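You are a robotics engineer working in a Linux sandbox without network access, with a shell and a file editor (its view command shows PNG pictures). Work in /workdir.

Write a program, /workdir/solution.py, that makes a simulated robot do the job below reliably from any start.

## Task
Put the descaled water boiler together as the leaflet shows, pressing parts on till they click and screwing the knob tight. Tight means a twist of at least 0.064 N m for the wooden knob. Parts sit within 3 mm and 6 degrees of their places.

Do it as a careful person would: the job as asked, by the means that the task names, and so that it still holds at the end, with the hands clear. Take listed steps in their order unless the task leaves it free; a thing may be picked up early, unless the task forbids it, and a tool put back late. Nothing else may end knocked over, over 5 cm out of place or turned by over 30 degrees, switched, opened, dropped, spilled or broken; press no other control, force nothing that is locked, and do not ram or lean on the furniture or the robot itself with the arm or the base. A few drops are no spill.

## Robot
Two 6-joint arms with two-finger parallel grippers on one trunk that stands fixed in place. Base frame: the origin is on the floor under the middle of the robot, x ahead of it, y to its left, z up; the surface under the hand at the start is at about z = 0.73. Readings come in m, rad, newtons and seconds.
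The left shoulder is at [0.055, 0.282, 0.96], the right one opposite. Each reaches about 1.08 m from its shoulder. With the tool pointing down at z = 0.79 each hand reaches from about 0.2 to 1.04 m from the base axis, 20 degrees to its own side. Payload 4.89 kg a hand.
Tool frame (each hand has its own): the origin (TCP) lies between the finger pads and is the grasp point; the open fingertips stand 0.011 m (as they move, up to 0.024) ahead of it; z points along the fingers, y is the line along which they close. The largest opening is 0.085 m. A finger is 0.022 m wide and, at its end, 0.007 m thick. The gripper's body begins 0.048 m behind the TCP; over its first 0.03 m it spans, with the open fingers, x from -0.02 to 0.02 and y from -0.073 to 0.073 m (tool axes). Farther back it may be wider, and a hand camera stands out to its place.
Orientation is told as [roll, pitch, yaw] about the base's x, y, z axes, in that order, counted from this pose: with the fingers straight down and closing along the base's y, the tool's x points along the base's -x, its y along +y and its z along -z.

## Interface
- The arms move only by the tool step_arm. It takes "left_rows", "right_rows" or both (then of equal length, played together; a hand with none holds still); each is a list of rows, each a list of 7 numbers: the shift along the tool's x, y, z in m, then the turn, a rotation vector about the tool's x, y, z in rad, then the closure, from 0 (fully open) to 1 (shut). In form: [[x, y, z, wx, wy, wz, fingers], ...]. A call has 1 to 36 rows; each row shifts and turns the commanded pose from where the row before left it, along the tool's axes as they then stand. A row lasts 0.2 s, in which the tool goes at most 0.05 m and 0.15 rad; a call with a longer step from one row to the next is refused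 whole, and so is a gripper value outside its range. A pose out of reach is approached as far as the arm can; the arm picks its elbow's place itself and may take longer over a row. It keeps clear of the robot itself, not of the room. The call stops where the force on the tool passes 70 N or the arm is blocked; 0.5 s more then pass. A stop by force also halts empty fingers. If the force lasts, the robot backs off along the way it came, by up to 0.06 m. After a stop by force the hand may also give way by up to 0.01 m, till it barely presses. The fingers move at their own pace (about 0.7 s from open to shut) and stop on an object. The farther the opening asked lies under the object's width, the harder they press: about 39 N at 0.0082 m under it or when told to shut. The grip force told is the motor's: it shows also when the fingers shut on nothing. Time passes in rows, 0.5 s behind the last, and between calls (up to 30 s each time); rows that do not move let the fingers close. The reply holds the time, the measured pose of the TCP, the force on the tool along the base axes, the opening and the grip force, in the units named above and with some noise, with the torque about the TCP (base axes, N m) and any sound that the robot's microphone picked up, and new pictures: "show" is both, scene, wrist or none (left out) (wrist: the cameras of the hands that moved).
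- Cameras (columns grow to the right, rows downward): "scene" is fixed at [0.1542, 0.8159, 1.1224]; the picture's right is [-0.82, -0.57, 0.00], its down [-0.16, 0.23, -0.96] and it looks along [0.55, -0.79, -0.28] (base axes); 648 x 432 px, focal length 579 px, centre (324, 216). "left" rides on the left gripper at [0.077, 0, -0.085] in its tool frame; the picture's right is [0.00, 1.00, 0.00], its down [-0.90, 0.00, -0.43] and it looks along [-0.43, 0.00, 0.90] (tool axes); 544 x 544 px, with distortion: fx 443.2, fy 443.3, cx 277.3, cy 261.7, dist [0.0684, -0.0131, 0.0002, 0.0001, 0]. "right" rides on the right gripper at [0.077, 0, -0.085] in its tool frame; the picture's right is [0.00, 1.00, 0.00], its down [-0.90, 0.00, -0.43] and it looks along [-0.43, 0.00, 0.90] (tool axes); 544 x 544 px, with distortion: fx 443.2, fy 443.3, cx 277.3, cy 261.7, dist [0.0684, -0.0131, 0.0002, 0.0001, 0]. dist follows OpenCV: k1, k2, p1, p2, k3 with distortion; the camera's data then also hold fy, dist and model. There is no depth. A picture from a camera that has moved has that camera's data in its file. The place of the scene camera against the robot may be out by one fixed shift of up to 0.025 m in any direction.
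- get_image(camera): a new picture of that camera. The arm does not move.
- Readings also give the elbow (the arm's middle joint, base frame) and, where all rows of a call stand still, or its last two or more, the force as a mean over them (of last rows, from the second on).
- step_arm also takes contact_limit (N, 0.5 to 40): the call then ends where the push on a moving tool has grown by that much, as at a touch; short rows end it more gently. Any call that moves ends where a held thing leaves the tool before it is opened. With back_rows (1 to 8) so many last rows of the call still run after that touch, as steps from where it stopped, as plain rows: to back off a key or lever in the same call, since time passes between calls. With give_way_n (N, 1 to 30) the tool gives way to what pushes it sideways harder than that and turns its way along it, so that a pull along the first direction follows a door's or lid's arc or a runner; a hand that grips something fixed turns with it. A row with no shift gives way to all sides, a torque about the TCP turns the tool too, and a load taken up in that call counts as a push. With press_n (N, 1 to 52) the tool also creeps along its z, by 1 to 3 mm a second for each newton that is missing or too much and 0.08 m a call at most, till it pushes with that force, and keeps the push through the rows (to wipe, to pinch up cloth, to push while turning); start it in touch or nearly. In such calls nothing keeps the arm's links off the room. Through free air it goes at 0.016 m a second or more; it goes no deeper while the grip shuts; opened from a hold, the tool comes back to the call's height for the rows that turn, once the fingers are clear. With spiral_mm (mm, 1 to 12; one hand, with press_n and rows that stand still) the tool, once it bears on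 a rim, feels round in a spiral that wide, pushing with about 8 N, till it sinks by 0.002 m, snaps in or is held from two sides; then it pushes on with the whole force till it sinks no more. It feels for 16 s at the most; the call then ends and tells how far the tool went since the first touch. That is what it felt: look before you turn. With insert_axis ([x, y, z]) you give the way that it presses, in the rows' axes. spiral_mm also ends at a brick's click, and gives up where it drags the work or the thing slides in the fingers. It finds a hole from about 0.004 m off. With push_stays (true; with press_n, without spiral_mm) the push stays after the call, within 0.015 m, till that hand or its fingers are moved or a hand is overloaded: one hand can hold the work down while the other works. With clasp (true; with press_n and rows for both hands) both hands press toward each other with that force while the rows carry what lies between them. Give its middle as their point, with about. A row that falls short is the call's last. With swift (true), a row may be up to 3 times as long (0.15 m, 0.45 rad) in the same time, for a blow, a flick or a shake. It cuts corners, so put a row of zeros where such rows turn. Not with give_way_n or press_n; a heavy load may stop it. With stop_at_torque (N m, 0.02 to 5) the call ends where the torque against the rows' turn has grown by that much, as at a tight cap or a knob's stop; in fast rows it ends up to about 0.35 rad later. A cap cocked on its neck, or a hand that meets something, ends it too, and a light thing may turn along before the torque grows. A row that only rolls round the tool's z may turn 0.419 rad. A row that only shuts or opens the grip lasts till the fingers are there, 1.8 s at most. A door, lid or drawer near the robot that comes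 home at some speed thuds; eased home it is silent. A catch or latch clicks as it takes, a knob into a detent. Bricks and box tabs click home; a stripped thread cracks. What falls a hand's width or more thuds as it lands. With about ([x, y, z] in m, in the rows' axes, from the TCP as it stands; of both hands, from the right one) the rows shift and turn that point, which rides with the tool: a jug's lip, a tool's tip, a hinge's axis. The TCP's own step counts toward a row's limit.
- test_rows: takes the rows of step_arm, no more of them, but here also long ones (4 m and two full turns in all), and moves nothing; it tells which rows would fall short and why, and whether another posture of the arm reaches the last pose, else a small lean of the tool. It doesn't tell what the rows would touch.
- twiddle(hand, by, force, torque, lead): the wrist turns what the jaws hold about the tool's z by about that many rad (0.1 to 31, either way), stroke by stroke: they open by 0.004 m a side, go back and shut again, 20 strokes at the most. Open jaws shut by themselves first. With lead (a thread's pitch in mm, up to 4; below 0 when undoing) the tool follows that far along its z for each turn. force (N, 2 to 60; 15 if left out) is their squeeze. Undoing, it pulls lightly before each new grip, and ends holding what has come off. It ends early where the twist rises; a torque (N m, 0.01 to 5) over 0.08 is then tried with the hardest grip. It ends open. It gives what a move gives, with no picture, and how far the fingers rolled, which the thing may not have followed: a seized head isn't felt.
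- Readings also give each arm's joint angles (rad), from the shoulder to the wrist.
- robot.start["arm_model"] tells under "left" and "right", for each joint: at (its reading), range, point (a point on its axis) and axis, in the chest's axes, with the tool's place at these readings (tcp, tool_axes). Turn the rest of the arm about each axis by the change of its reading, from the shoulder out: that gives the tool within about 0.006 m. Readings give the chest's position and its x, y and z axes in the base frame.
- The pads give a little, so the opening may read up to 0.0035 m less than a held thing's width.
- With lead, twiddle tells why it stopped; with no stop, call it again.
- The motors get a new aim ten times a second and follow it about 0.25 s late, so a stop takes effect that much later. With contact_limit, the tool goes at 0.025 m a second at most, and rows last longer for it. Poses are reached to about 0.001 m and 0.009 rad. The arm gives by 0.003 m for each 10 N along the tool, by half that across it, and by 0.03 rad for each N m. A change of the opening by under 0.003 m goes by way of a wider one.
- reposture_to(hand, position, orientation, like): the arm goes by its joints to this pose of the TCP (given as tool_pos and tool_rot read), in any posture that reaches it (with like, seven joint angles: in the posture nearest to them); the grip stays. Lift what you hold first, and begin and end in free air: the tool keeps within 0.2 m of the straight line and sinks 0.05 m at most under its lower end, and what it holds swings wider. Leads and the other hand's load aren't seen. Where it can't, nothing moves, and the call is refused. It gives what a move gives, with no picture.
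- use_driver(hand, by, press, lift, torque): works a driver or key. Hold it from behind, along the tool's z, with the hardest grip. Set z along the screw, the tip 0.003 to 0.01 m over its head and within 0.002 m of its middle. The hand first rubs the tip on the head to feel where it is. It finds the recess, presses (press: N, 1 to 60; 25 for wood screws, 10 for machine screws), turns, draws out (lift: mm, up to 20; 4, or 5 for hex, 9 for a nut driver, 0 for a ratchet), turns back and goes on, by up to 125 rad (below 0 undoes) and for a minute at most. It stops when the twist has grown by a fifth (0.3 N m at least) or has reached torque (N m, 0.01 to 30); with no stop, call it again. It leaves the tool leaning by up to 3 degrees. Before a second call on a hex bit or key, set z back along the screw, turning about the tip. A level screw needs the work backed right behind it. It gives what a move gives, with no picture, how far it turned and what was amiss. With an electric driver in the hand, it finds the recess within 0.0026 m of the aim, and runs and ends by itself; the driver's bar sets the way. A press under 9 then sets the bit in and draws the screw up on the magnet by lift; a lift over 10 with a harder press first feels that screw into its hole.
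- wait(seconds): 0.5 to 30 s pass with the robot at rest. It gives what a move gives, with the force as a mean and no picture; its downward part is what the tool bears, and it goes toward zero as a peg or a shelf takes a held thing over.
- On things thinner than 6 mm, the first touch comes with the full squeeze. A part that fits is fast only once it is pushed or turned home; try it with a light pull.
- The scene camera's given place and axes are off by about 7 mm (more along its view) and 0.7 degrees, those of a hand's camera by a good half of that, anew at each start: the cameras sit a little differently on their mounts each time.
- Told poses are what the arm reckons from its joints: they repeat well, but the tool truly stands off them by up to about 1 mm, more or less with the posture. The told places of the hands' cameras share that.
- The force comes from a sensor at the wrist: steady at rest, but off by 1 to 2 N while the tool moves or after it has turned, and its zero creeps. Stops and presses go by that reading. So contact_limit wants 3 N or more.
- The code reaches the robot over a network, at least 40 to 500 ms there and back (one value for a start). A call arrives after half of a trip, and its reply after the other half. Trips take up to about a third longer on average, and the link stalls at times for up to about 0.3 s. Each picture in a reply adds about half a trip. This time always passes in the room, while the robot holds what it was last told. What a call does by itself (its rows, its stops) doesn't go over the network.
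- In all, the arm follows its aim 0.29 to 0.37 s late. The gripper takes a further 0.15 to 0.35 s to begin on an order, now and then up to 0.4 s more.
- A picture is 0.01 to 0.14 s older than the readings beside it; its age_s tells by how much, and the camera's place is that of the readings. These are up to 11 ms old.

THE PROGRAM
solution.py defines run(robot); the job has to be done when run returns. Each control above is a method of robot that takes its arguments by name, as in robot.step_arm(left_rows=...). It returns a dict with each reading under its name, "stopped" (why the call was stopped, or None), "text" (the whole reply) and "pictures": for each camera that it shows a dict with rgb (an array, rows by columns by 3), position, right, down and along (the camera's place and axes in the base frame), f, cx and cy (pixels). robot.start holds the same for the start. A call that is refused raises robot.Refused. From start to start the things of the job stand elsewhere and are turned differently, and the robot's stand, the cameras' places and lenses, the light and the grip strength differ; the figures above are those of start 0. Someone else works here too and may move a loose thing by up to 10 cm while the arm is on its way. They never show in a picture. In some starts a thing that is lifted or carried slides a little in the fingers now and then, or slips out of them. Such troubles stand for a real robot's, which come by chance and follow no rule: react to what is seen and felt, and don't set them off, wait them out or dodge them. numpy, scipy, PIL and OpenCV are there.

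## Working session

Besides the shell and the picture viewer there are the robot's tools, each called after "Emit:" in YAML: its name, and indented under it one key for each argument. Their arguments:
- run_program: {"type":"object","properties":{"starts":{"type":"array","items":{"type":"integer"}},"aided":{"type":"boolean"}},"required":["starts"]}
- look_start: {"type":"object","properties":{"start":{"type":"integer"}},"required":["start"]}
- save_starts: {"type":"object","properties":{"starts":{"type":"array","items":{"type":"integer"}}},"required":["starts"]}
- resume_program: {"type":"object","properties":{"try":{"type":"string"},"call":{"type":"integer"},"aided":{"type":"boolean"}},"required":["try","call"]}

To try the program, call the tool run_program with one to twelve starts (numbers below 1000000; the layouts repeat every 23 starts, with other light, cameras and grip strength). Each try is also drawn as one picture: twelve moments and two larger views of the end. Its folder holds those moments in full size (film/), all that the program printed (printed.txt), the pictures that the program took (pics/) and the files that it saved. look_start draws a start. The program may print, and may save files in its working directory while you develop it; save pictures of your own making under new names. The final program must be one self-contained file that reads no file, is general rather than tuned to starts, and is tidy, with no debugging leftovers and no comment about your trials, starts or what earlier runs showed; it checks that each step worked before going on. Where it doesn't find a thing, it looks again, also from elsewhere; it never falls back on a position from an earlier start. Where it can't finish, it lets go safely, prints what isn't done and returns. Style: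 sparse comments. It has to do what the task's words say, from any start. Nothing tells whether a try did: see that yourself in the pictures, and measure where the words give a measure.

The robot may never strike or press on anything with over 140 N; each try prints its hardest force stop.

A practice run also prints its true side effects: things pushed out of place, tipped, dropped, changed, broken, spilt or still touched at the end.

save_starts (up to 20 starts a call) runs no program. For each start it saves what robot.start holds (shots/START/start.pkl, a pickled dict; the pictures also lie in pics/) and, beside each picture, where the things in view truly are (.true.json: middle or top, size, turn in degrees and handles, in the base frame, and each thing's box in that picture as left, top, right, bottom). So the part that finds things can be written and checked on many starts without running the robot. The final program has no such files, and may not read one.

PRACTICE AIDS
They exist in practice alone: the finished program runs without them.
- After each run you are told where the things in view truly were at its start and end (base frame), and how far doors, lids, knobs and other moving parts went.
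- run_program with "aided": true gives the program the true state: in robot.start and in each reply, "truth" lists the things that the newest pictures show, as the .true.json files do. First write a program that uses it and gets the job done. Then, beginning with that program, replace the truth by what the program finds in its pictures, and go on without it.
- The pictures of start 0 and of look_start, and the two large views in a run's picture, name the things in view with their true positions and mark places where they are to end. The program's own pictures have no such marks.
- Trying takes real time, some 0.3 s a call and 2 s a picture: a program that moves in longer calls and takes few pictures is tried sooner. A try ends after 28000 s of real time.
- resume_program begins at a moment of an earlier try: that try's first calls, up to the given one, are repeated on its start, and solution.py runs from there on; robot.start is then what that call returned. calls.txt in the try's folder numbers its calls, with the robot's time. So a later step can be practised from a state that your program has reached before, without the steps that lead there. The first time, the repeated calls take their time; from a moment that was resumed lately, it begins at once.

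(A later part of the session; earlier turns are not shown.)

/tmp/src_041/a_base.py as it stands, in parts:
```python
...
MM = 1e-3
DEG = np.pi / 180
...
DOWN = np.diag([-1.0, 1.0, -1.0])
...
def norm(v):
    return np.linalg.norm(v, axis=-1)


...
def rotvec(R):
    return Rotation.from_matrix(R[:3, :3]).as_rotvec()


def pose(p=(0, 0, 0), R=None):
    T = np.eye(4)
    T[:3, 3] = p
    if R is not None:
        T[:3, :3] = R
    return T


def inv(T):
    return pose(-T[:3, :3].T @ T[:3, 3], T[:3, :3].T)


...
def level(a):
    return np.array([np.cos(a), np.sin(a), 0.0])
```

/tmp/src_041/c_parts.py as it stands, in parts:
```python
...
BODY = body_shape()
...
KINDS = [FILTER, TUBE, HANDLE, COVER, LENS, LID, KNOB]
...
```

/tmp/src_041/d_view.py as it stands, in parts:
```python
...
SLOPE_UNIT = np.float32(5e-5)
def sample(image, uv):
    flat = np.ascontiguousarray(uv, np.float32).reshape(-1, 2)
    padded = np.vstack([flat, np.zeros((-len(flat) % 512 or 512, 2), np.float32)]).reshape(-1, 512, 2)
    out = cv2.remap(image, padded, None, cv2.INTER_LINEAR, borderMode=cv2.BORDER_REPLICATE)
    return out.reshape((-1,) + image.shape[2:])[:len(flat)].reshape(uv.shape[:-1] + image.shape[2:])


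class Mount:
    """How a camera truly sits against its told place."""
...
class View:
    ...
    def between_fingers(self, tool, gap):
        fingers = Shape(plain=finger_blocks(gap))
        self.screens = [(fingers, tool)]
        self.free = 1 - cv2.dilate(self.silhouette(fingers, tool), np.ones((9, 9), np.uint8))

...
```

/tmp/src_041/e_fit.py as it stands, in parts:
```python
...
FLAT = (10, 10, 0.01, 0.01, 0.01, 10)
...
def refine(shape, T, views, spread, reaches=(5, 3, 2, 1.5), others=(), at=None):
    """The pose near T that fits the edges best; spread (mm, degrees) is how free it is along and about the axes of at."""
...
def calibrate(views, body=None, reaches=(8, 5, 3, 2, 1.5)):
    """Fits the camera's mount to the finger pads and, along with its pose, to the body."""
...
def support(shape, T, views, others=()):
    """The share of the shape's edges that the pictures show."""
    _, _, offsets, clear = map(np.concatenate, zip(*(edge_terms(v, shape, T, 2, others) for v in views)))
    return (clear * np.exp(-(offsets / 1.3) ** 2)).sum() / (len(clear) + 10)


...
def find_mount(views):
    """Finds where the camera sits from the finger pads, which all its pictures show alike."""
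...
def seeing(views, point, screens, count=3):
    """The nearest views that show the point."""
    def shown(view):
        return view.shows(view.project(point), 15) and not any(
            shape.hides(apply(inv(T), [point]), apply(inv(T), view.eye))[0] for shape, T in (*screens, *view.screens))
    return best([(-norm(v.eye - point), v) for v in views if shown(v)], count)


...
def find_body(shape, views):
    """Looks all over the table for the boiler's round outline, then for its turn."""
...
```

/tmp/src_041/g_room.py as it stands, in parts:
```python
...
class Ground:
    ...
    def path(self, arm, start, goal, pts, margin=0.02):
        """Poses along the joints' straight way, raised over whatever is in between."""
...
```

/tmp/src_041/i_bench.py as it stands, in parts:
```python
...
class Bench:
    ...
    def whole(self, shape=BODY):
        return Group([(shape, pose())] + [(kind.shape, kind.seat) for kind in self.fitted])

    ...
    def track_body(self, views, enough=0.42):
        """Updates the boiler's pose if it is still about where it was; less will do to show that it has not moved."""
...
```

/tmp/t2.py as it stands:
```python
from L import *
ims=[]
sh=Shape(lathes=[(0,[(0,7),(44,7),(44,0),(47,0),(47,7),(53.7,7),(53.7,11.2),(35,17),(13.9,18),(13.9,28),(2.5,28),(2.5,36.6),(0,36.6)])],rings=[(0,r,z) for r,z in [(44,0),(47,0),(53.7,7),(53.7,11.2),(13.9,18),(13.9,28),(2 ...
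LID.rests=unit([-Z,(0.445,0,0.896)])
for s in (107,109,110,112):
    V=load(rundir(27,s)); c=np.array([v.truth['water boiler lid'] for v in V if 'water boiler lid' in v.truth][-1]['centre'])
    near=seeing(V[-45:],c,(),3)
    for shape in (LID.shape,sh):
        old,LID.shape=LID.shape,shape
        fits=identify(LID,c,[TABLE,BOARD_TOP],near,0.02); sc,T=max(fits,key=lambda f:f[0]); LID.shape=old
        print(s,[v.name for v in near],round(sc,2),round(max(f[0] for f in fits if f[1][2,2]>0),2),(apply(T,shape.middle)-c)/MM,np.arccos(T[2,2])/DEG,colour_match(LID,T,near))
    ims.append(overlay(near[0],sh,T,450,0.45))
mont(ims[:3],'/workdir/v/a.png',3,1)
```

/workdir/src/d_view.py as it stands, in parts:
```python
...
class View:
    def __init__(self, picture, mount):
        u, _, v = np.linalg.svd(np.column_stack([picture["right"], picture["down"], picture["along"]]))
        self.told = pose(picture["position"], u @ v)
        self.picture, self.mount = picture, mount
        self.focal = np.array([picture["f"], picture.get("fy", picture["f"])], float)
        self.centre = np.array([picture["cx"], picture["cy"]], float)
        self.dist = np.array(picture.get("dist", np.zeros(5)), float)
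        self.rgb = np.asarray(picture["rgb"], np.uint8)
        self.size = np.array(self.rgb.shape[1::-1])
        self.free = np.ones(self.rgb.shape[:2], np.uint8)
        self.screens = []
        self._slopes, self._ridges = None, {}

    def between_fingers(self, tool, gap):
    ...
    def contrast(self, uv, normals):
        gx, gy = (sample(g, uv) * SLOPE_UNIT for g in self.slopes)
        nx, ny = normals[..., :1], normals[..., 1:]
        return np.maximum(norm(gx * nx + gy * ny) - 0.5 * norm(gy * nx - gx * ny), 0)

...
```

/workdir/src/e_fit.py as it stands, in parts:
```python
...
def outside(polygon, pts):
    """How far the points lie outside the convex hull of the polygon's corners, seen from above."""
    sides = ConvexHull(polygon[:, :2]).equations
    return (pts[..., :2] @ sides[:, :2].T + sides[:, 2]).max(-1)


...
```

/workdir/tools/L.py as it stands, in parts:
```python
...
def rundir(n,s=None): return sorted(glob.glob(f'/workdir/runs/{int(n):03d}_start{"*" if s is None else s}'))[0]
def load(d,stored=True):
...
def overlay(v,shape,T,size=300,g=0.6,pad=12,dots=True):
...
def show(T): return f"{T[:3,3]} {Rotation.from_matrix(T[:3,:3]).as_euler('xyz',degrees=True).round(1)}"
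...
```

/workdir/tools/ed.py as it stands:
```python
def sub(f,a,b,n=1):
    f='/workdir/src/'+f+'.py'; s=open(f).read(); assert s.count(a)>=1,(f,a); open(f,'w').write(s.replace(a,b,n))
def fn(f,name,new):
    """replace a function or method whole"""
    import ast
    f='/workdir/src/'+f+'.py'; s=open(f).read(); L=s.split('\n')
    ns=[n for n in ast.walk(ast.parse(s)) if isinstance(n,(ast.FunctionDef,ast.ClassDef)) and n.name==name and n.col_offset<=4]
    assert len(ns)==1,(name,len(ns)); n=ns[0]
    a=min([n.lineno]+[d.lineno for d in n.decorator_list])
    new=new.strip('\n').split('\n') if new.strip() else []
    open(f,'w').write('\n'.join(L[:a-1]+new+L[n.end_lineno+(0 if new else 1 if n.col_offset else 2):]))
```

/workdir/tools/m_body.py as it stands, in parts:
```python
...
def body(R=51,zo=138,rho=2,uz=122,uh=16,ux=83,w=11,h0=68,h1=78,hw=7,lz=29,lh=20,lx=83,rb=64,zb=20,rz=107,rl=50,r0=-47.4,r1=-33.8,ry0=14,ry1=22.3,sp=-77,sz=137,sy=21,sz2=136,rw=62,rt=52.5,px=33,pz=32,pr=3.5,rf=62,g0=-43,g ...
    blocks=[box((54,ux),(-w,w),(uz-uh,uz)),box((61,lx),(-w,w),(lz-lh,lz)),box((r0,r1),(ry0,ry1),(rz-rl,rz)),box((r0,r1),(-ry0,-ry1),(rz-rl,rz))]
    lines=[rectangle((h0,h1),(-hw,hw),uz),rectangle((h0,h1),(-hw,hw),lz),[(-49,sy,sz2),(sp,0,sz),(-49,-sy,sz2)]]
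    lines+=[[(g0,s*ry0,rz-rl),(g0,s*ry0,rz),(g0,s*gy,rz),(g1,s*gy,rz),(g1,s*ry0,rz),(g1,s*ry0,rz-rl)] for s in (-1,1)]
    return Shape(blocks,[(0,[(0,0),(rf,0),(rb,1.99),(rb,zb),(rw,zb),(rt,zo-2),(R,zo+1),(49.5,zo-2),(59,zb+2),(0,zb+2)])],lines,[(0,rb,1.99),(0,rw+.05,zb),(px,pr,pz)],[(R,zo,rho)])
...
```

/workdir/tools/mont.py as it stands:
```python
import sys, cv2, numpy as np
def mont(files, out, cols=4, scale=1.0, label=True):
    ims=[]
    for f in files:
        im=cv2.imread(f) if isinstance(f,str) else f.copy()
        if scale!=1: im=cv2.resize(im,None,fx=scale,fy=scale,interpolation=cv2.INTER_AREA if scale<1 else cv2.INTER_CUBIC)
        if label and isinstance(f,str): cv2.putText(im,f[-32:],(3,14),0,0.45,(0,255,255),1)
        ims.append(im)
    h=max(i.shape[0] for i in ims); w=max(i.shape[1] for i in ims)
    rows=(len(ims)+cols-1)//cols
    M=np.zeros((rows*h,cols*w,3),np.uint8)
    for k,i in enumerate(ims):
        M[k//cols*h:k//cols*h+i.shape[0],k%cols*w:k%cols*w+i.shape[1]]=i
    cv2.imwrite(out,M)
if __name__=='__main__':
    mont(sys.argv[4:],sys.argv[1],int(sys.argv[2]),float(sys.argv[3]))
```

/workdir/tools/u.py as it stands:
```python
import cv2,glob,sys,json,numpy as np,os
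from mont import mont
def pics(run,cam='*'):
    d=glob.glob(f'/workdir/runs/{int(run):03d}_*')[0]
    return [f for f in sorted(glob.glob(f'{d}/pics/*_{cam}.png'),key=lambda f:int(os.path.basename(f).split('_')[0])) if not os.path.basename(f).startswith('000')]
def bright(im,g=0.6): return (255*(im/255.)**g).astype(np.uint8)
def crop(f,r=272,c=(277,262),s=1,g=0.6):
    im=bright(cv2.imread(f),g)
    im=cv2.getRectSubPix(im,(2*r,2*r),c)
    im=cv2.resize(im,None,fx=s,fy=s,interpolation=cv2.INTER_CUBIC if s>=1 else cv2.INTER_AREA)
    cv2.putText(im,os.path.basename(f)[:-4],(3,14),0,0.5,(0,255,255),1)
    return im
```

Emit:
run_program:
  starts: [189,190,191,192,193,194,195,196,197,198,199,200]

```text
start 189: the program ran to its end; ended at 696 s after 233 calls; force stops 0; side effects: none; picture: runs/045_start189/film.png
truly, at the start (base frame, m): water boiler body middle [0.692, -0.075, 0.8], turned 43.0 degrees; scale filter middle [0.573, 0.358, 0.737], turned -145.0 degrees; steam tube middle [0.566, 0.106, 0.789], turned -89.0 degrees; water boiler handle middle [0.645, -0.297, 0.75], turned -96.0 degrees; switch cover middle [0.63, -0.381, 0.747], turned -164.0 degrees; lamp lens middle [0.63, -0.466, 0.748], turned -79.0 degrees; water boiler lid middle [0.66, 0.143, 0.756], turned 19.0 degrees; wooden knob middle [0.526, 0.146, 0.749], turned 114.0 degrees; boiler handle board middle [0.654, -0.351, 0.738], turned -96.0 degrees; boiler lid board middle [0.635, 0.197, 0.744], turned -89.0 degrees; cup middle [0.914, -0.217, 0.767], turned -86.0 degrees
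truly, at the end (base frame, m): water boiler body middle [0.609, -0.082, 0.8], turned 38.0 degrees; water boiler handle middle [0.686, -0.021, 0.807], turned 39.0 degrees; switch cover middle [0.691, -0.018, 0.872], turned -142.0 degrees; lamp lens middle [0.667, -0.036, 0.872], turned -26.0 degrees; water boiler lid middle [0.607, -0.083, 0.882], turned -22.0 degrees; wooden knob middle [0.607, -0.083, 0.903], turned 79.0 degrees
truly, parts that move: kettle lid turns from 0 (shut) to 82 (open) degrees: -0 at the start, -0 to -0 on the way, -0 at the end

start 190: the program ran to its end; ended at 794 s after 300 calls; force stops 0; side effects: none; picture: runs/045_start190/film.png
truly, at the start (base frame, m): water boiler body middle [0.731, 0.023, 0.8], turned -97.0 degrees; scale filter middle [0.816, 0.211, 0.742], turned -47.0 degrees; steam tube middle [0.68, 0.21, 0.789], turned -92.0 degrees; water boiler handle middle [0.678, -0.191, 0.75], turned -93.0 degrees; switch cover middle [0.709, -0.409, 0.738], turned -168.0 degrees; lamp lens middle [0.804, -0.334, 0.748], turned 124.0 degrees; water boiler lid middle [0.836, 0.355, 0.756], turned 176.0 degrees; wooden knob middle [0.764, 0.105, 0.741], turned 79.0 degrees; boiler handle board middle [0.69, -0.244, 0.738], turned -93.0 degrees
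truly, at the end (base frame, m): water boiler body middle [0.639, 0.023, 0.8], turned -99.0 degrees; water boiler handle middle [0.624, -0.074, 0.807], turned -99.0 degrees; switch cover middle [0.623, -0.08, 0.872], turned -100.0 degrees; lamp lens middle [0.628, -0.051, 0.872], turned -155.0 degrees; water boiler lid middle [0.639, 0.024, 0.882], turned 137.0 degrees; wooden knob middle [0.639, 0.024, 0.903], turned -32.0 degrees
truly, parts that move: kettle lid turns from 0 (shut) to 82 (open) degrees: -0 at the start, -0 to -0 on the way, -0 at the end

start 191: the program ran to its end; ended at 742 s after 231 calls; force stops 0; side effects: none; picture: runs/045_start191/film.png
truly, at the start (base frame, m): water boiler body middle [0.686, 0.029, 0.8], turned -76.0 degrees; scale filter middle [0.728, 0.143, 0.739], turned 94.0 degrees; steam tube middle [0.635, 0.21, 0.789], turned -90.0 degrees; water boiler handle middle [0.689, -0.188, 0.75], turned -90.0 degrees; switch cover middle [0.698, -0.308, 0.747], turned 162.0 degrees; lamp lens middle [0.849, -0.358, 0.74], turned 8.0 degrees; water boiler lid middle [0.592, 0.401, 0.756], turned 125.0 degrees; wooden knob middle [0.781, 0.246, 0.749], turned -145.0 degrees; boiler handle board middle [0.705, -0.24, 0.738], turned -90.0 degrees; boiler lid board middle [0.705, 0.3, 0.744], turned -90.0 degrees; cup middle [0.964, -0.117, 0.767], turned -86.0 degrees
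truly, at the end (base frame, m): water boiler body middle [0.664, -0.006, 0.8], turned -113.0 degrees; water boiler handle middle [0.626, -0.097, 0.807], turned -113.0 degrees; switch cover middle [0.623, -0.102, 0.872], turned 68.0 degrees; lamp lens middle [0.635, -0.075, 0.872], turned 76.0 degrees; water boiler lid middle [0.664, -0.005, 0.882], turned 87.0 degrees; wooden knob middle [0.664, -0.005, 0.903], turned -164.0 degrees
truly, parts that move: kettle lid turns from 0 (shut) to 82 (open) degrees: -0 at the start, -0 to -0 on the way, -0 at the end

start 192: the program ran to its end; ended at 774 s after 285 calls; force stops 0; side effects: none; picture: runs/045_start192/film.png
truly, at the start (base frame, m): water boiler body middle [0.597, -0.032, 0.8], turned -14.0 degrees; scale filter middle [0.62, 0.169, 0.742], turned 155.0 degrees; steam tube middle [0.479, 0.129, 0.789], turned -88.0 degrees; water boiler handle middle [0.564, -0.227, 0.75], turned -91.0 degrees; switch cover middle [0.419, -0.279, 0.738], turned 87.0 degrees; lamp lens middle [0.601, -0.307, 0.748], turned -56.0 degrees; water boiler lid middle [0.441, 0.301, 0.756], turned 139.0 degrees; wooden knob middle [0.7, 0.105, 0.741], turned -158.0 degrees; boiler handle board middle [0.579, -0.279, 0.738], turned -91.0 degrees; kettle lid middle [0.94, -0.356, 0.924], turned to -0.0 degrees (shut 0.0, open 82.0); cup middle [0.814, -0.167, 0.767], turned -86.0 degrees; saucer middle [0.813, -0.15, 0.741], turned -90.0 degrees; boiler lid board middle [0.545, 0.222, 0.744], turned -88.0 degrees; electric kettle middle [0.935, -0.39, 0.831], turned -99.0 degrees; silver sachet middle [0.783, -0.005, 0.733]; water boiler leaflet middle [0.927, 0.21, 0.863], turned -88.0 degrees
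truly, at the end (base frame, m): water boiler body middle [0.598, -0.033, 0.8], turned -17.0 degrees; water boiler handle middle [0.692, -0.062, 0.807], turned -17.0 degrees; switch cover middle [0.698, -0.063, 0.872], turned -17.0 degrees; lamp lens middle [0.669, -0.054, 0.872], turned -73.0 degrees; water boiler lid middle [0.596, -0.032, 0.882], turned 92.0 degrees; wooden knob middle [0.596, -0.032, 0.903], turned 157.0 degrees
truly, parts that move: kettle lid turns from 0 (shut) to 82 (open) degrees: -0 at the start, -0 to -0 on the way, -0 at the end; kettle switch turns from 0 (shut) to 14 (open) degrees: 0 at the start, 0 to 0 on the way, 0 at the end

start 193: the program ran to its end; ended at 654 s after 235 calls; force stops 0; side effects: none; picture: runs/045_start193/film.png
truly, at the start (base frame, m): water boiler body middle [0.617, 0.072, 0.8], turned -84.0 degrees; scale filter middle [0.593, 0.21, 0.742], turned 11.0 degrees; steam tube middle [0.476, 0.251, 0.789], turned -87.0 degrees; water boiler handle middle [0.54, -0.155, 0.75], turned -95.0 degrees; switch cover middle [0.401, -0.047, 0.743], turned -12.0 degrees; lamp lens middle [0.64, -0.146, 0.748], turned 41.0 degrees; water boiler lid middle [0.565, 0.42, 0.756], turned -91.0 degrees; wooden knob middle [0.533, 0.271, 0.749], turned 81.0 degrees; boiler lid board middle [0.541, 0.345, 0.744], turned -87.0 degrees; boiler handle board middle [0.551, -0.208, 0.738], turned -95.0 degrees; cup middle [0.814, -0.067, 0.767], turned -86.0 degrees; saucer middle [0.813, -0.05, 0.741], turned -90.0 degrees; silver sachet middle [0.787, 0.098, 0.733]
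truly, at the end (base frame, m): water boiler body middle [0.617, 0.072, 0.8], turned -96.0 degrees; water boiler handle middle [0.608, -0.026, 0.807], turned -96.0 degrees; switch cover middle [0.607, -0.032, 0.872], turned -96.0 degrees; lamp lens middle [0.61, -0.002, 0.872], turned 80.0 degrees; water boiler lid middle [0.617, 0.073, 0.882], turned -141.0 degrees; wooden knob middle [0.617, 0.073, 0.903], turned 50.0 degrees; boiler lid board middle [0.541, 0.345, 0.744], turned -87.0 degrees
truly, parts that move: kettle lid turns from 0 (shut) to 82 (open) degrees: -0 at the start, -0 to -0 on the way, -0 at the end; kettle switch turns from 0 (shut) to 14 (open) degrees: 0 at the start, 0 to 0 on the way, 0 at the end

start 194: the program ran to its end; ended at 709 s after 239 calls; force stops 0; side effects: none; picture: runs/045_start194/film.png
truly, at the start (base frame, m): water boiler body middle [0.661, 0.088, 0.8], turned 25.0 degrees; scale filter middle [0.725, 0.305, 0.742], turned 24.0 degrees; steam tube middle [0.569, 0.28, 0.789], turned -94.0 degrees; water boiler handle middle [0.632, -0.171, 0.75], turned -81.0 degrees; switch cover middle [0.726, -0.231, 0.747], turned -85.0 degrees; lamp lens middle [0.54, -0.283, 0.748], turned -120.0 degrees; water boiler lid middle [0.604, 0.434, 0.756], turned 139.0 degrees; wooden knob middle [0.685, 0.283, 0.749], turned -129.0 degrees; boiler lid board middle [0.646, 0.364, 0.744], turned -94.0 degrees; boiler handle board middle [0.656, -0.22, 0.738], turned -81.0 degrees; cup middle [0.914, -0.067, 0.767], turned -86.0 degrees; saucer middle [0.913, -0.05, 0.741], turned -90.0 degrees; kettle lid middle [1.04, -0.256, 0.924], turned to -0.0 degrees (shut 0.0, open 82.0); water boiler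 leaflet middle [1.06, 0.262, 0.863], turned -86.0 degrees
truly, at the end (base frame, m): water boiler body middle [0.665, 0.087, 0.8], turned -128.0 degrees; water boiler handle middle [0.604, 0.009, 0.807], turned -128.0 degrees; switch cover middle [0.601, 0.004, 0.872], turned -127.0 degrees; lamp lens middle [0.619, 0.027, 0.872], turned -67.0 degrees; water boiler lid middle [0.666, 0.088, 0.882], turned 116.0 degrees; wooden knob middle [0.666, 0.088, 0.903], turned -137.0 degrees
truly, parts that move: kettle lid turns from 0 (shut) to 82 (open) degrees: -0 at the start, -0 to -0 on the way, -0 at the end; kettle switch turns from 0 (shut) to 14 (open) degrees: 0 at the start, 0 to 0 on the way, 0 at the end

start 195: the program ran to its end; ended at 812 s after 276 calls; force stops 0; side effects: none; picture: runs/045_start195/film.png
truly, at the start (base frame, m): water boiler body middle [0.736, 0.104, 0.8], turned 82.0 degrees; scale filter middle [0.793, 0.455, 0.737], turned -88.0 degrees; steam tube middle [0.576, 0.3, 0.789], turned -90.0 degrees; water boiler handle middle [0.625, -0.101, 0.75], turned -91.0 degrees; switch cover middle [0.795, -0.235, 0.739], turned 94.0 degrees; lamp lens middle [0.509, 0.045, 0.737], turned -17.0 degrees; water boiler lid middle [0.666, 0.517, 0.756], turned -96.0 degrees; wooden knob middle [0.764, 0.261, 0.749], turned 80.0 degrees; boiler lid board middle [0.645, 0.39, 0.744], turned -90.0 degrees; boiler handle board middle [0.64, -0.153, 0.738], turned -91.0 degrees
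truly, at the end (base frame, m): water boiler body middle [0.65, 0.106, 0.8], turned 101.0 degrees; water boiler handle middle [0.632, 0.203, 0.807], turned 101.0 degrees; switch cover middle [0.63, 0.209, 0.872], turned 101.0 degrees; lamp lens middle [0.636, 0.179, 0.872], turned -135.0 degrees; water boiler lid middle [0.65, 0.104, 0.882], turned -133.0 degrees; wooden knob middle [0.65, 0.104, 0.903], turned 69.0 degrees; boiler lid board middle [0.645, 0.39, 0.744], turned -90.0 degrees
truly, parts that move: kettle lid turns from 0 (shut) to 82 (open) degrees: -0 at the start, -0 to -0 on the way, -0 at the end; kettle switch turns from 0 (shut) to 14 (open) degrees: 0 at the start, 0 to 0 on the way, 0 at the end

start 196: the program ran to its end; ended at 743 s after 265 calls; force stops 0; side effects: none; picture: runs/045_start196/film.png
truly, at the start (base frame, m): water boiler body middle [0.741, -0.005, 0.8], turned -176.0 degrees; scale filter middle [0.706, 0.211, 0.742], turned -99.0 degrees; steam tube middle [0.615, 0.159, 0.789], turned -89.0 degrees; water boiler handle middle [0.704, -0.208, 0.75], turned -98.0 degrees; switch cover middle [0.819, -0.211, 0.747], turned 156.0 degrees; lamp lens middle [0.619, -0.156, 0.748], turned 172.0 degrees; water boiler lid middle [0.829, 0.217, 0.755], turned 55.0 degrees; wooden knob middle [0.659, 0.416, 0.745], turned 175.0 degrees; boiler lid board middle [0.684, 0.25, 0.744], turned -89.0 degrees; boiler handle board middle [0.712, -0.262, 0.738], turned -98.0 degrees
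truly, at the end (base frame, m): water boiler body middle [0.721, 0.02, 0.8], turned -153.0 degrees; water boiler handle middle [0.633, -0.025, 0.807], turned -153.0 degrees; switch cover middle [0.627, -0.027, 0.872], turned 27.0 degrees; lamp lens middle [0.654, -0.014, 0.872], turned -176.0 degrees; water boiler lid middle [0.722, 0.02, 0.882], turned 21.0 degrees; wooden knob middle [0.722, 0.02, 0.903], turned 117.0 degrees
truly, parts that move: kettle lid turns from 0 (shut) to 82 (open) degrees: -0 at the start, -0 to -0 on the way, -0 at the end

start 197: the program did not end by itself; ended at 535 s after 260 calls; force stops 0; side effects: none; picture: runs/045_start197/film.png
truly, at the start (base frame, m): water boiler body middle [0.74, -0.018, 0.8], turned -135.0 degrees; scale filter middle [0.563, 0.406, 0.739], turned -56.0 degrees; steam tube middle [0.618, 0.174, 0.789], turned -89.0 degrees; water boiler handle middle [0.689, -0.245, 0.75], turned -90.0 degrees; switch cover middle [0.803, -0.254, 0.747], turned 20.0 degrees; lamp lens middle [0.585, -0.224, 0.748], turned -140.0 degrees; water boiler lid middle [0.74, 0.35, 0.756], turned 105.0 degrees; wooden knob middle [0.721, 0.21, 0.749], turned 117.0 degrees; boiler handle board middle [0.704, -0.297, 0.738], turned -90.0 degrees; boiler lid board middle [0.688, 0.265, 0.744], turned -89.0 degrees; cup middle [0.964, -0.167, 0.767], turned -86.0 degrees; saucer middle [0.963, -0.15, 0.741], turned -90.0 degrees
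truly, at the end (base frame, m): water boiler body middle [0.74, -0.017, 0.8], turned -136.0 degrees; scale filter middle [0.763, 0.006, 0.825], turned -136.0 degrees; water boiler handle middle [0.669, -0.086, 0.807], turned -136.0 degrees; switch cover middle [0.665, -0.09, 0.872], turned 44.0 degrees; lamp lens middle [0.687, -0.069, 0.872], turned -94.0 degrees; water boiler lid middle [0.739, -0.02, 0.886], turned 86.0 degrees; wooden knob middle [0.721, 0.21, 0.749], turned 117.0 degrees
truly, parts that move: kettle lid turns from 0 (shut) to 82 (open) degrees: -0 at the start, -0 to -0 on the way, -0 at the end
trying again: the lid slipped out of the fingers

start 198: the program ran to its end; ended at 833 s after 303 calls; force stops 0; side effects: none; picture: runs/045_start198/film.png
truly, at the start (base frame, m): water boiler body middle [0.593, 0.071, 0.8], turned -86.0 degrees; scale filter middle [0.515, 0.292, 0.742], turned 179.0 degrees; steam tube middle [0.517, 0.245, 0.789], turned -94.0 degrees; water boiler handle middle [0.546, -0.148, 0.75], turned -82.0 degrees; switch cover middle [0.55, -0.256, 0.747], turned 33.0 degrees; lamp lens middle [0.693, -0.251, 0.748], turned -136.0 degrees; water boiler lid middle [0.682, 0.332, 0.756], turned 33.0 degrees; wooden knob middle [0.404, 0.326, 0.741], turned -82.0 degrees; boiler handle board middle [0.568, -0.198, 0.738], turned -82.0 degrees; cup middle [0.814, -0.067, 0.767], turned -86.0 degrees; kettle lid middle [0.94, -0.256, 0.924], turned to -0.0 degrees (shut 0.0, open 82.0); boiler lid board middle [0.594, 0.329, 0.744], turned -94.0 degrees; saucer middle [0.813, -0.05, 0.741], turned -90.0 degrees; silver sachet middle [0.787, 0.098, 0.733]
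truly, at the end (base frame, m): water boiler body middle [0.593, 0.07, 0.8], turned -101.0 degrees; water boiler handle middle [0.573, -0.026, 0.807], turned -102.0 degrees; switch cover middle [0.572, -0.032, 0.872], turned 79.0 degrees; lamp lens middle [0.578, -0.003, 0.872], turned -57.0 degrees; water boiler lid middle [0.593, 0.072, 0.882], turned -8.0 degrees; wooden knob middle [0.593, 0.072, 0.903], turned -82.0 degrees; boiler lid board middle [0.594, 0.329, 0.744], turned -94.0 degrees
truly, parts that move: kettle lid turns from 0 (shut) to 82 (open) degrees: -0 at the start, -0 to -0 on the way, -0 at the end; kettle switch turns from 0 (shut) to 14 (open) degrees: 0 at the start, 0 to 0 on the way, 0 at the end
trying again: the scale filter slipped out of the fingers

start 199: the program ran to its end; ended at 1071 s after 388 calls; force stops 0; side effects: none; picture: runs/045_start199/film.png
truly, at the start (base frame, m): water boiler body middle [0.8, -0.072, 0.8], turned 172.0 degrees; scale filter middle [0.6, 0.209, 0.742], turned -15.0 degrees; steam tube middle [0.706, 0.092, 0.789], turned -81.0 degrees; water boiler handle middle [0.756, -0.306, 0.75], turned -92.0 degrees; switch cover middle [0.86, -0.409, 0.747], turned 88.0 degrees; lamp lens middle [0.771, -0.382, 0.748], turned 36.0 degrees; water boiler lid middle [0.892, 0.291, 0.755], turned -78.0 degrees; wooden knob middle [0.878, 0.149, 0.749], turned -16.0 degrees; boiler handle board middle [0.77, -0.359, 0.738], turned -92.0 degrees; boiler lid board middle [0.761, 0.192, 0.744], turned -81.0 degrees
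truly, at the end (base frame, m): water boiler body middle [0.707, -0.066, 0.8], turned -132.0 degrees; water boiler handle middle [0.641, -0.139, 0.807], turned -132.0 degrees; switch cover middle [0.637, -0.144, 0.872], turned 48.0 degrees; lamp lens middle [0.657, -0.121, 0.872], turned 100.0 degrees; water boiler lid middle [0.708, -0.065, 0.882], turned 51.0 degrees; wooden knob middle [0.708, -0.065, 0.903], turned -44.0 degrees
truly, parts that move: kettle lid turns from 0 (shut) to 82 (open) degrees: -0 at the start, -0 to -0 on the way, -0 at the end
trying again: the lid slipped out of the fingers
trying again: the lid slipped out of the fingers

start 200: the program ran to its end; ended at 918 s after 297 calls; force stops 0; side effects: none; picture: runs/045_start200/film.png
truly, at the start (base frame, m): water boiler body middle [0.781, -0.1, 0.8], turned -93.0 degrees; scale filter middle [0.686, 0.244, 0.742], turned -134.0 degrees; steam tube middle [0.679, 0.099, 0.789], turned -92.0 degrees; water boiler handle middle [0.772, -0.327, 0.75], turned -91.0 degrees; switch cover middle [0.899, -0.466, 0.747], turned 65.0 degrees; lamp lens middle [0.716, -0.396, 0.748], turned 101.0 degrees; water boiler lid middle [0.848, 0.13, 0.756], turned 43.0 degrees; wooden knob middle [0.64, 0.063, 0.749], turned 91.0 degrees; boiler lid board middle [0.752, 0.187, 0.744], turned -92.0 degrees; boiler handle board middle [0.786, -0.38, 0.738], turned -91.0 degrees
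truly, at the end (base frame, m): water boiler body middle [0.711, -0.036, 0.8], turned -127.0 degrees; water boiler handle middle [0.652, -0.115, 0.807], turned -127.0 degrees; switch cover middle [0.648, -0.119, 0.872], turned 53.0 degrees; lamp lens middle [0.666, -0.095, 0.872], turned 169.0 degrees; water boiler lid middle [0.712, -0.035, 0.882], turned 21.0 degrees; wooden knob middle [0.712, -0.035, 0.903], turned 135.0 degrees
truly, parts that move: kettle lid turns from 0 (shut) to 82 (open) degrees: -0 at the start, -0 to -0 on the way, -0 at the end
trying again: the handle has moved
```

```bash
cd /workdir; ls -la --time-style=full-iso runs/045_start197; cat runs/045_start197/printed.txt; tail -62 runs/045_start197/calls.txt | tr '\n' ';'; echo; ls -la --time-style=full-iso runs/045_start197/pics | grep png | tail -32; nproc; free -m; cat /sys/fs/cgroup/memory.max /sys/fs/cgroup/memory.events /sys/fs/cgroup/memory.peak 2>/dev/null; dmesg 2>/dev/null | tail
```

```text
total 1508
drwxr-xr-x   4 agent agent    4096 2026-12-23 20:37:56.426508143 +0000 .
drwxr-xr-x 161 agent agent    4096 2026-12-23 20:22:28.262474219 +0000 ..
-rw-r--r--   1 agent agent    5372 1970-01-01 00:00:00.000000000 +0000 calls.txt
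drwxr-xr-x   2 agent agent    4096 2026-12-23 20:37:56.398508142 +0000 film
-rw-r--r--   1 agent agent 1417288 1970-01-01 00:00:00.000000000 +0000 film.png
drwxr-xr-x   2 agent agent    4096 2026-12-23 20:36:20.602674322 +0000 pics
-rw-r--r--   1 agent agent      49 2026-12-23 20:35:13.662502194 +0000 printed.txt
-rw-r--r--   1 agent agent   91459 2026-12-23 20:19:49.327566007 +0000 solution.py
trying again: the lid slipped out of the fingers
199 441.6 s step_arm;200 443.0 s step_arm;201 445.2 s step_arm;202 446.6 s step_arm;203 448.7 s step_arm;204 450.2 s step_arm;205 452.4 s step_arm;206 453.7 s step_arm;207 455.9 s step_arm;208 457.2 s step_arm;209 459.3 s step_arm;210 460.7 s step_arm;211 464.4 s step_arm;212 466.2 s step_arm;213 467.5 s step_arm;214 472.8 s step_arm;215 477.5 s step_arm;216 478.4 s step_arm;217 478.5 s get_image;218 482.7 s step_arm;219 482.7 s get_image;220 488.5 s step_arm;221 488.6 s get_image;222 490.6 s step_arm;223 492.1 s step_arm;224 493.5 s step_arm;225 497.1 s step_arm;226 497.1 s get_image;227 498.9 s step_arm;228 498.9 s get_image;229 500.3 s step_arm;230 501.9 s step_arm;231 503.5 s step_arm;232 504.8 s step_arm;233 510.8 s step_arm;234 514.1 s step_arm;235 514.2 s get_image;236 514.3 s get_image;237 516.3 s step_arm;238 516.5 s get_image;239 516.6 s get_image;240 519.3 s step_arm;241 519.3 s get_image;242 519.4 s get_image;243 521.9 s step_arm;244 522.0 s get_image;245 522.1 s get_image;246 524.8 s step_arm;247 524.9 s get_image;248 525.0 s get_image;249 527.7 s step_arm;250 527.7 s get_image;251 527.8 s get_image;252 529.5 s step_arm;253 529.6 s get_image;254 529.6 s get_image;255 532.4 s step_arm;256 532.5 s get_image;257 532.6 s get_image;258 534.4 s step_arm;259 534.5 s get_image;260 534.6 s get_image;
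-rw-r--r-- 1 agent agent 298664 1970-01-01 00:00:00.000000000 +0000 187_right.png
-rw-r--r-- 1 agent agent 289232 1970-01-01 00:00:00.000000000 +0000 190_right.png
-rw-r--r-- 1 agent agent 311394 1970-01-01 00:00:00.000000000 +0000 195_right.png
-rw-r--r-- 1 agent agent 309899 1970-01-01 00:00:00.000000000 +0000 197_right.png
-rw-r--r-- 1 agent agent 303079 1970-01-01 00:00:00.000000000 +0000 204_right.png
-rw-r--r-- 1 agent agent 306713 1970-01-01 00:00:00.000000000 +0000 206_right.png
-rw-r--r-- 1 agent agent 291735 1970-01-01 00:00:00.000000000 +0000 208_right.png
-rw-r--r-- 1 agent agent 314589 1970-01-01 00:00:00.000000000 +0000 213_right.png
-rw-r--r-- 1 agent agent 311326 1970-01-01 00:00:00.000000000 +0000 216_right.png
-rw-r--r-- 1 agent agent 403263 1970-01-01 00:00:00.000000000 +0000 252_left.png
-rw-r--r-- 1 agent agent 405669 1970-01-01 00:00:00.000000000 +0000 255_left.png
-rw-r--r-- 1 agent agent 395524 1970-01-01 00:00:00.000000000 +0000 257_left.png
-rw-r--r-- 1 agent agent 411965 1970-01-01 00:00:00.000000000 +0000 262_left.png
-rw-r--r-- 1 agent agent 409659 1970-01-01 00:00:00.000000000 +0000 264_left.png
-rw-r--r-- 1 agent agent 414656 1970-01-01 00:00:00.000000000 +0000 272_left.png
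-rw-r--r-- 1 agent agent 308948 1970-01-01 00:00:00.000000000 +0000 273_right.png
-rw-r--r-- 1 agent agent 410895 1970-01-01 00:00:00.000000000 +0000 275_left.png
-rw-r--r-- 1 agent agent 330704 1970-01-01 00:00:00.000000000 +0000 276_right.png
-rw-r--r-- 1 agent agent 404197 1970-01-01 00:00:00.000000000 +0000 278_left.png
-rw-r--r-- 1 agent agent 328186 1970-01-01 00:00:00.000000000 +0000 279_right.png
-rw-r--r-- 1 agent agent 408697 1970-01-01 00:00:00.000000000 +0000 281_left.png
-rw-r--r-- 1 agent agent 322214 1970-01-01 00:00:00.000000000 +0000 282_right.png
-rw-r--r-- 1 agent agent 406009 1970-01-01 00:00:00.000000000 +0000 284_left.png
-rw-r--r-- 1 agent agent 319394 1970-01-01 00:00:00.000000000 +0000 285_right.png
-rw-r--r-- 1 agent agent 410301 1970-01-01 00:00:00.000000000 +0000 287_left.png
-rw-r--r-- 1 agent agent 307124 1970-01-01 00:00:00.000000000 +0000 288_right.png
-rw-r--r-- 1 agent agent 404758 1970-01-01 00:00:00.000000000 +0000 290_left.png
-rw-r--r-- 1 agent agent 310482 1970-01-01 00:00:00.000000000 +0000 291_right.png
-rw-r--r-- 1 agent agent 402097 1970-01-01 00:00:00.000000000 +0000 293_left.png
-rw-r--r-- 1 agent agent 320840 1970-01-01 00:00:00.000000000 +0000 294_right.png
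-rw-r--r-- 1 agent agent 404479 1970-01-01 00:00:00.000000000 +0000 296_left.png
-rw-r--r-- 1 agent agent 316888 1970-01-01 00:00:00.000000000 +0000 297_right.png
2
               total        used        free      shared  buff/cache   available
Mem:            3984         368        3629          13         221        3616
Swap:              0           0           0
```

View /workdir/runs/045_start197/film.png

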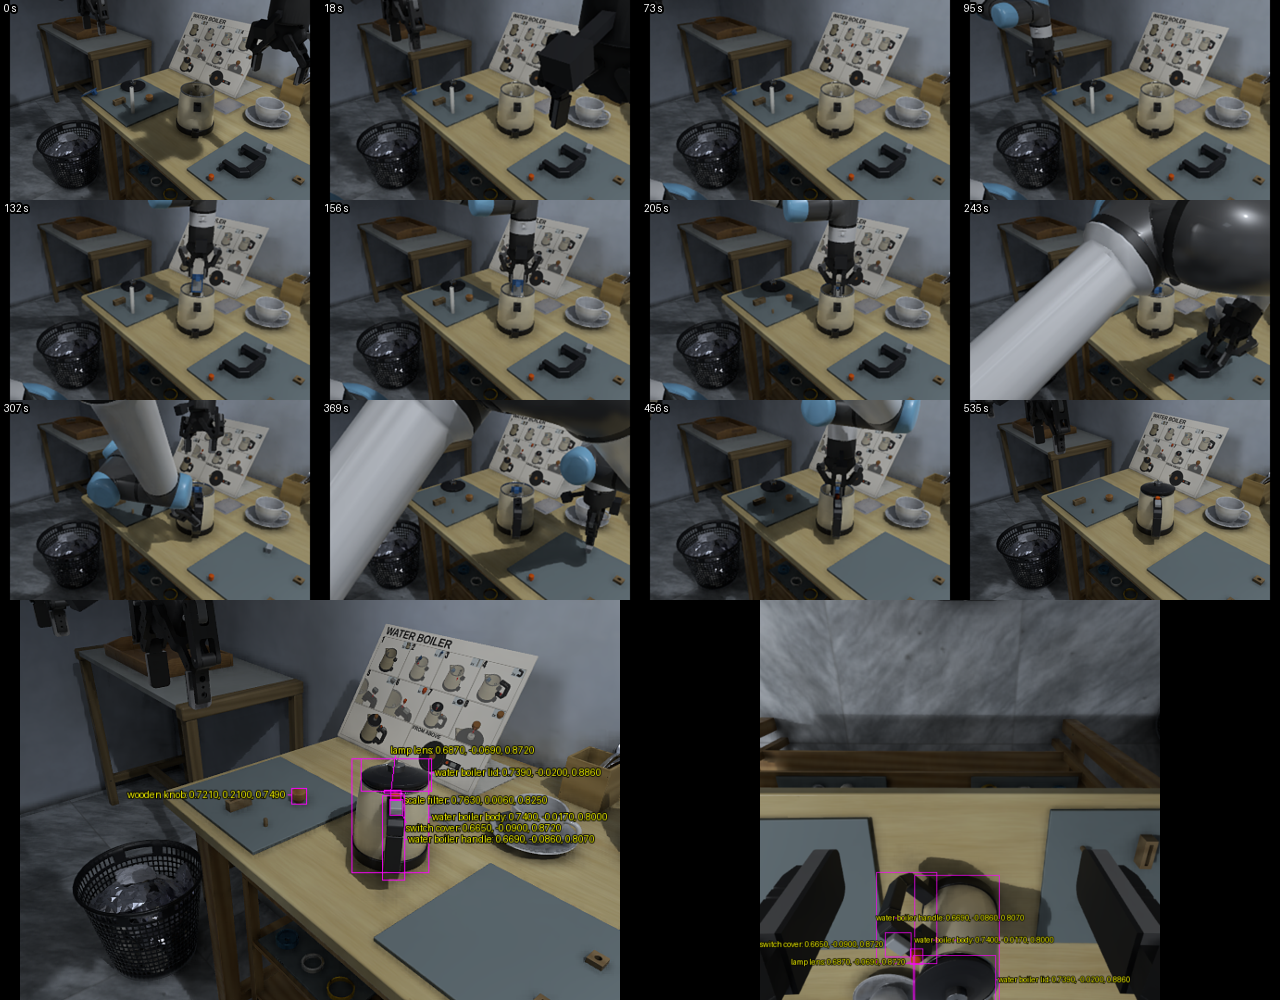

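```bash
cd /workdir && grep -H " boards " runs/0[34]*/log.txt | awk -F'body ' '{split($1,a,":"); split(a[2],b," "); split($2,c," "); if (b[1]>0) print c[1], a[1], b[1]}' | sort -n | head -12
cat > /tmp/e1.py <<'E'
from ed import *
sub('d_view','''        self.screens = []
        self._slopes, self._ridges = None, {}
''','''        self.screens = []
''')
fn('d_view','slopes','''
    @functools.lru_cache(10)
    def slopes(self):
        log = np.log(cv2.GaussianBlur(self.rgb.astype(np.float32), (0, 0), 0.7) + 25)
        return [np.int16(cv2.Sobel(log, cv2.CV_32F, dx, 1 - dx, scale=1 / 8) / SLOPE_UNIT) for dx in (1, 0)]
''')
sub('d_view','gx, gy = (sample(g, uv) * SLOPE_UNIT for g in self.slopes)','gx, gy = (sample(g, uv) * SLOPE_UNIT for g in self.slopes())')
fn('d_view','ridges','''
    @functools.lru_cache(18)
    def crests(self):
        (gx, gy), maps = (g * SLOPE_UNIT for g in self.slopes()), []
        for a in np.arange(8) * np.pi / 8:
            nx, ny = np.float32(level(a)[:2])
            c = np.maximum(norm(gx * nx + gy * ny) - 0.5 * norm(gy * nx - gx * ny), 0)
            before, after = (np.roll(c, (round(s * ny), round(s * nx)), (0, 1)) for s in (-1, 1))
            maps.append(np.uint8(np.minimum(1000 * c, 255) * (c >= before) * (c >= after)))
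        return maps

    @functools.lru_cache(10)
    def ridges(self, slack):
        """For eight directions, how clear an edge runs within slack pixels of each pixel."""
        disc = cv2.getStructuringElement(cv2.MORPH_ELLIPSE, (2 * slack + 1,) * 2)
        clear = np.uint8(255 - 255 / (1 + (np.arange(256) / (20 + 8 * slack)) ** 2))
        maps = np.array([cv2.GaussianBlur(clear[cv2.dilate(m, disc)], (0, 0), 0.5 * slack) for m in self.crests()])
        maps[:, [0, -1]] = maps[:, :, [0, -1]] = 60
        return maps
''')
sub('e_fit','''    return (pts[..., :2] @ sides[:, :2].T + sides[:, 2]).max(-1)
''','''    return functools.reduce(np.maximum, (pts[..., :2] @ side[:2] + side[2] for side in sides))
''')
E
./py /tmp/e1.py && grep -n "slopes" src/*.py && ./py /tmp/t2.py
```

```text
0.51 runs/033_start132/log.txt 376
0.52 runs/033_start129/log.txt 567
0.52 runs/035_start145/log.txt 434
0.53 runs/035_start146/log.txt 903
0.54 runs/033_start133/log.txt 331
0.54 runs/035_start146/log.txt 599
0.54 runs/035_start146/log.txt 992
0.54 runs/036_start146/log.txt 599
0.55 runs/035_start146/log.txt 1180
0.56 runs/030_start117/log.txt 3022
0.56 runs/030_start118/log.txt 914
0.56 runs/034_start141/log.txt 460
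src/d_view.py:49:    def slopes(self):
src/d_view.py:88:        gx, gy = (sample(g, uv) * SLOPE_UNIT for g in self.slopes())
src/d_view.py:108:        (gx, gy), maps = (g * SLOPE_UNIT for g in self.slopes()), []
imports peak MB 84 now 84 cpu 0.5
views peak MB 108 now 108 cpu 0.7
pads 0.87
pads 0.89
mount peak MB 209 now 190 cpu 2.5
table peak MB 209 now 205 cpu 2.5
boards ['[0.6903 0.2652 0.73  ] [ 0.  -0.   0.3]', '[ 0.7056 -0.2988  0.73  ] [-0.  -0.   0.5]'] body 0.33 [ 0.7422 -0.0171  0.73  ] [  -0.    -0.  -135.7]
spot lid [0.781 0.446 0.75 ] 0.19 3 3
spot lid [1.048 0.137 0.75 ] 0.32 3 3
spot lid [0.607 0.287 0.75 ] 0.22 3 3
spot lid [ 0.925 -0.109  0.75 ] 0.13 3 3
spot lid [ 1.039 -0.364  0.75 ] 0.16 3 3
spot lid [ 0.514 -0.34   0.75 ] 0.08 3 3
spot lid [0.511 0.134 0.75 ] 0.14 3 3
spot lid [0.769 0.128 0.75 ] 0.08 3 3
spot knob [0.724 0.212 0.75 ] 0.74 3 3
stock peak MB 270 now 244 cpu 39.5
ground peak MB 270 now 244 cpu 39.5
spots peak MB 305 now 245 cpu 39.6
```

```bash
cd /workdir && cat > /tmp/t3.py <<'E'
from L import *
import L
L.note=lambda *a:print(*a); L.keep=lambda *a:None; L.against_truth=lambda *a:''
M={'left':Mount(),'right':Mount()}
fs=[f for f in sorted(glob.glob(rundir(45,197)+'/pics/*t.png')) if '000_' not in f]
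goals=[pose((x, way * y + side, 1.08), DOWN) for (x, way), y in itertools.product(((0.72, 1), (0.56, -1), (0.4, 1)), (-0.21, 0, 0.21)) for side in (0.22,-0.22)]
def raw(f):
    j=json.load(open(f[:-4]+'.json')); j['rgb']=cv2.imread(f)[...,::-1].copy(); s=f[:-4].split('_')[-1]; v=View(j,M[s]); v.side=s; v.name=os.path.basename(f); return v
A=[raw(f) for f in fs[:18]]; cam={}
for i,s in enumerate(M):
    C=np.mean([inv(g)@v.told for g,v in list(zip(goals,A))[i::2]],0); u,_,w=np.linalg.svd(C[:3,:3]); cam[s]=pose(C[:3,3],u@w)
def full(v): v.tool,v.gap=v.told@inv(cam[v.side]),0.0853; v.between_fingers(v.tool,v.gap); return v
A=[full(v) for v in A]
for i in (0,1): find_mount(A[i::2])
b=Bench.__new__(Bench); b.hands=[]; b.fitted=[]; b.standing=b.area=None; b.snags=[]
s,b.body=find_body(b.whole(),A); print('first',s)
for k in (18,21):
    V=[full(raw(f)) for f in fs[k:k+3]]; b.track_body(V); b.body=calibrate(V,b.body)
print('first, calibrated',find_body(b.whole(),A)[0])
V=[full(raw(f)) for f in fs[-18:]]
for n in (5,6):
    b.fitted=KINDS[:n]; s,T=find_body(b.whole(),V); print(n,s,show(T))
E
./py /tmp/t3.py; grep -h "^0 boards " runs/0[34]*/log.txt | awk -F'body ' '{split($2,c," "); print c[1]}' | sort -n | head -12 | tr '\n' ' '
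```

```text
pads 0.84
pads 0.89
first 0.6990496876159411
body 034_right.png 0.48 [1.5 0.6] -0.8
body 045_left.png 0.46 [0.6 0.5] -0.2
first, calibrated 0.6053455145143879
5 0.36665622340456844 [ 0.7423 -0.0153  0.73  ] [  -0.     0.  -135.8]
6 0.47698876986984645 [ 0.7422 -0.0156  0.73  ] [  -0.     0.  -135.9]
0.48 0.51 0.55 0.55 0.55 0.57 0.58 0.58 0.59 0.6 0.6 0.6 
```

```bash
cd /workdir && for f in runs/0{33,34,35,37,38,40}*/log.txt; do grep -m2 "^[0-9]* body " $f | awk '{printf "%s ", $4}'; done | tr ' ' '\n' | sort -n | head -20 | tr '\n' ' '; echo; sed -i '/^for k in (18,21)/,$d' /tmp/t3.py; cp /tmp/t3.py /tmp/t3head.py; cat >> /tmp/t3.py <<'E'
def mo(m): return np.r_[m.offset[:3,3]/MM, rotvec(m.offset)/DEG].round(2)
ims=[]
for k in (18,21):
    V=[full(raw(f)) for f in fs[k:k+3]]; b.track_body(V); print('before',mo(V[0].mount),show(b.body),[round(support(BODY,b.body,[v]),2) for v in V])
    for _ in range(3):
        b.body=calibrate(V,b.body); print('after',mo(V[0].mount),show(b.body),[round(support(BODY,b.body,[v]),2) for v in V], 'survey',round(support(BODY,refine(BODY,b.body,S:=seeing([a for a in A if a.mount is V[0].mount],b.body[:3,3]+0.1*Z,(),4),FLAT),S),2))
    ims.append(np.hstack([overlay(v,BODY,b.body,480) for v in V]))
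cv2.imwrite('v/a.png',np.vstack(ims))
E
./py /tmp/t3.py
```

```text
0.46 0.47 0.47 0.47 0.48 0.48 0.49 0.49 0.51 0.51 0.52 0.53 0.53 0.54 0.54 0.54 0.55 0.56 0.57 0.57 
pads 0.84
pads 0.89
first 0.6990496876159411
body 034_right.png 0.48 [1.5 0.6] -0.8
before [ 0.18  1.22 -0.72  0.3   0.08 -0.04] [ 0.743 -0.016  0.73 ] [  -0.     0.  -136.1] [np.float64(0.44), np.float64(0.59), np.float64(0.34)]
after [-0.45  0.76 -0.42  0.06  0.47  0.07] [ 0.7422 -0.0156  0.7301] [  -0.     0.  -135.3] [np.float64(0.73), np.float64(0.71), np.float64(0.68)] survey 0.7
after [-0.47  0.76 -0.44  0.05  0.48  0.06] [ 0.7422 -0.0155  0.7302] [  -0.     0.1 -135.3] [np.float64(0.74), np.float64(0.71), np.float64(0.67)] survey 0.7
after [-0.48  0.76 -0.44  0.05  0.48  0.06] [ 0.7423 -0.0155  0.7302] [  -0.1    0.1 -135.3] [np.float64(0.74), np.float64(0.71), np.float64(0.67)] survey 0.71
body 045_left.png 0.46 [0.6 0.5] -0.2
before [-1.59 -2.38  1.02  0.29 -0.   -0.1 ] [ 0.7428 -0.0149  0.7302] [  -0.1    0.1 -135.5] [np.float64(0.3), np.float64(0.71), np.float64(0.32)]
after [-1.57 -2.44  1.06  0.27 -0.02 -0.09] [ 0.7428 -0.0149  0.7302] [  -0.1    0.1 -135.5] [np.float64(0.31), np.float64(0.71), np.float64(0.32)] survey 0.7
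after [-1.56 -2.44  1.07  0.26 -0.02 -0.09] [ 0.7429 -0.0149  0.7302] [  -0.1    0.1 -135.5] [np.float64(0.31), np.float64(0.71), np.float64(0.32)] survey 0.7
after [-1.56 -2.44  1.07  0.26 -0.02 -0.09] [ 0.7429 -0.0149  0.7302] [  -0.1    0.1 -135.5] [np.float64(0.31), np.float64(0.71), np.float64(0.32)] survey 0.7
```

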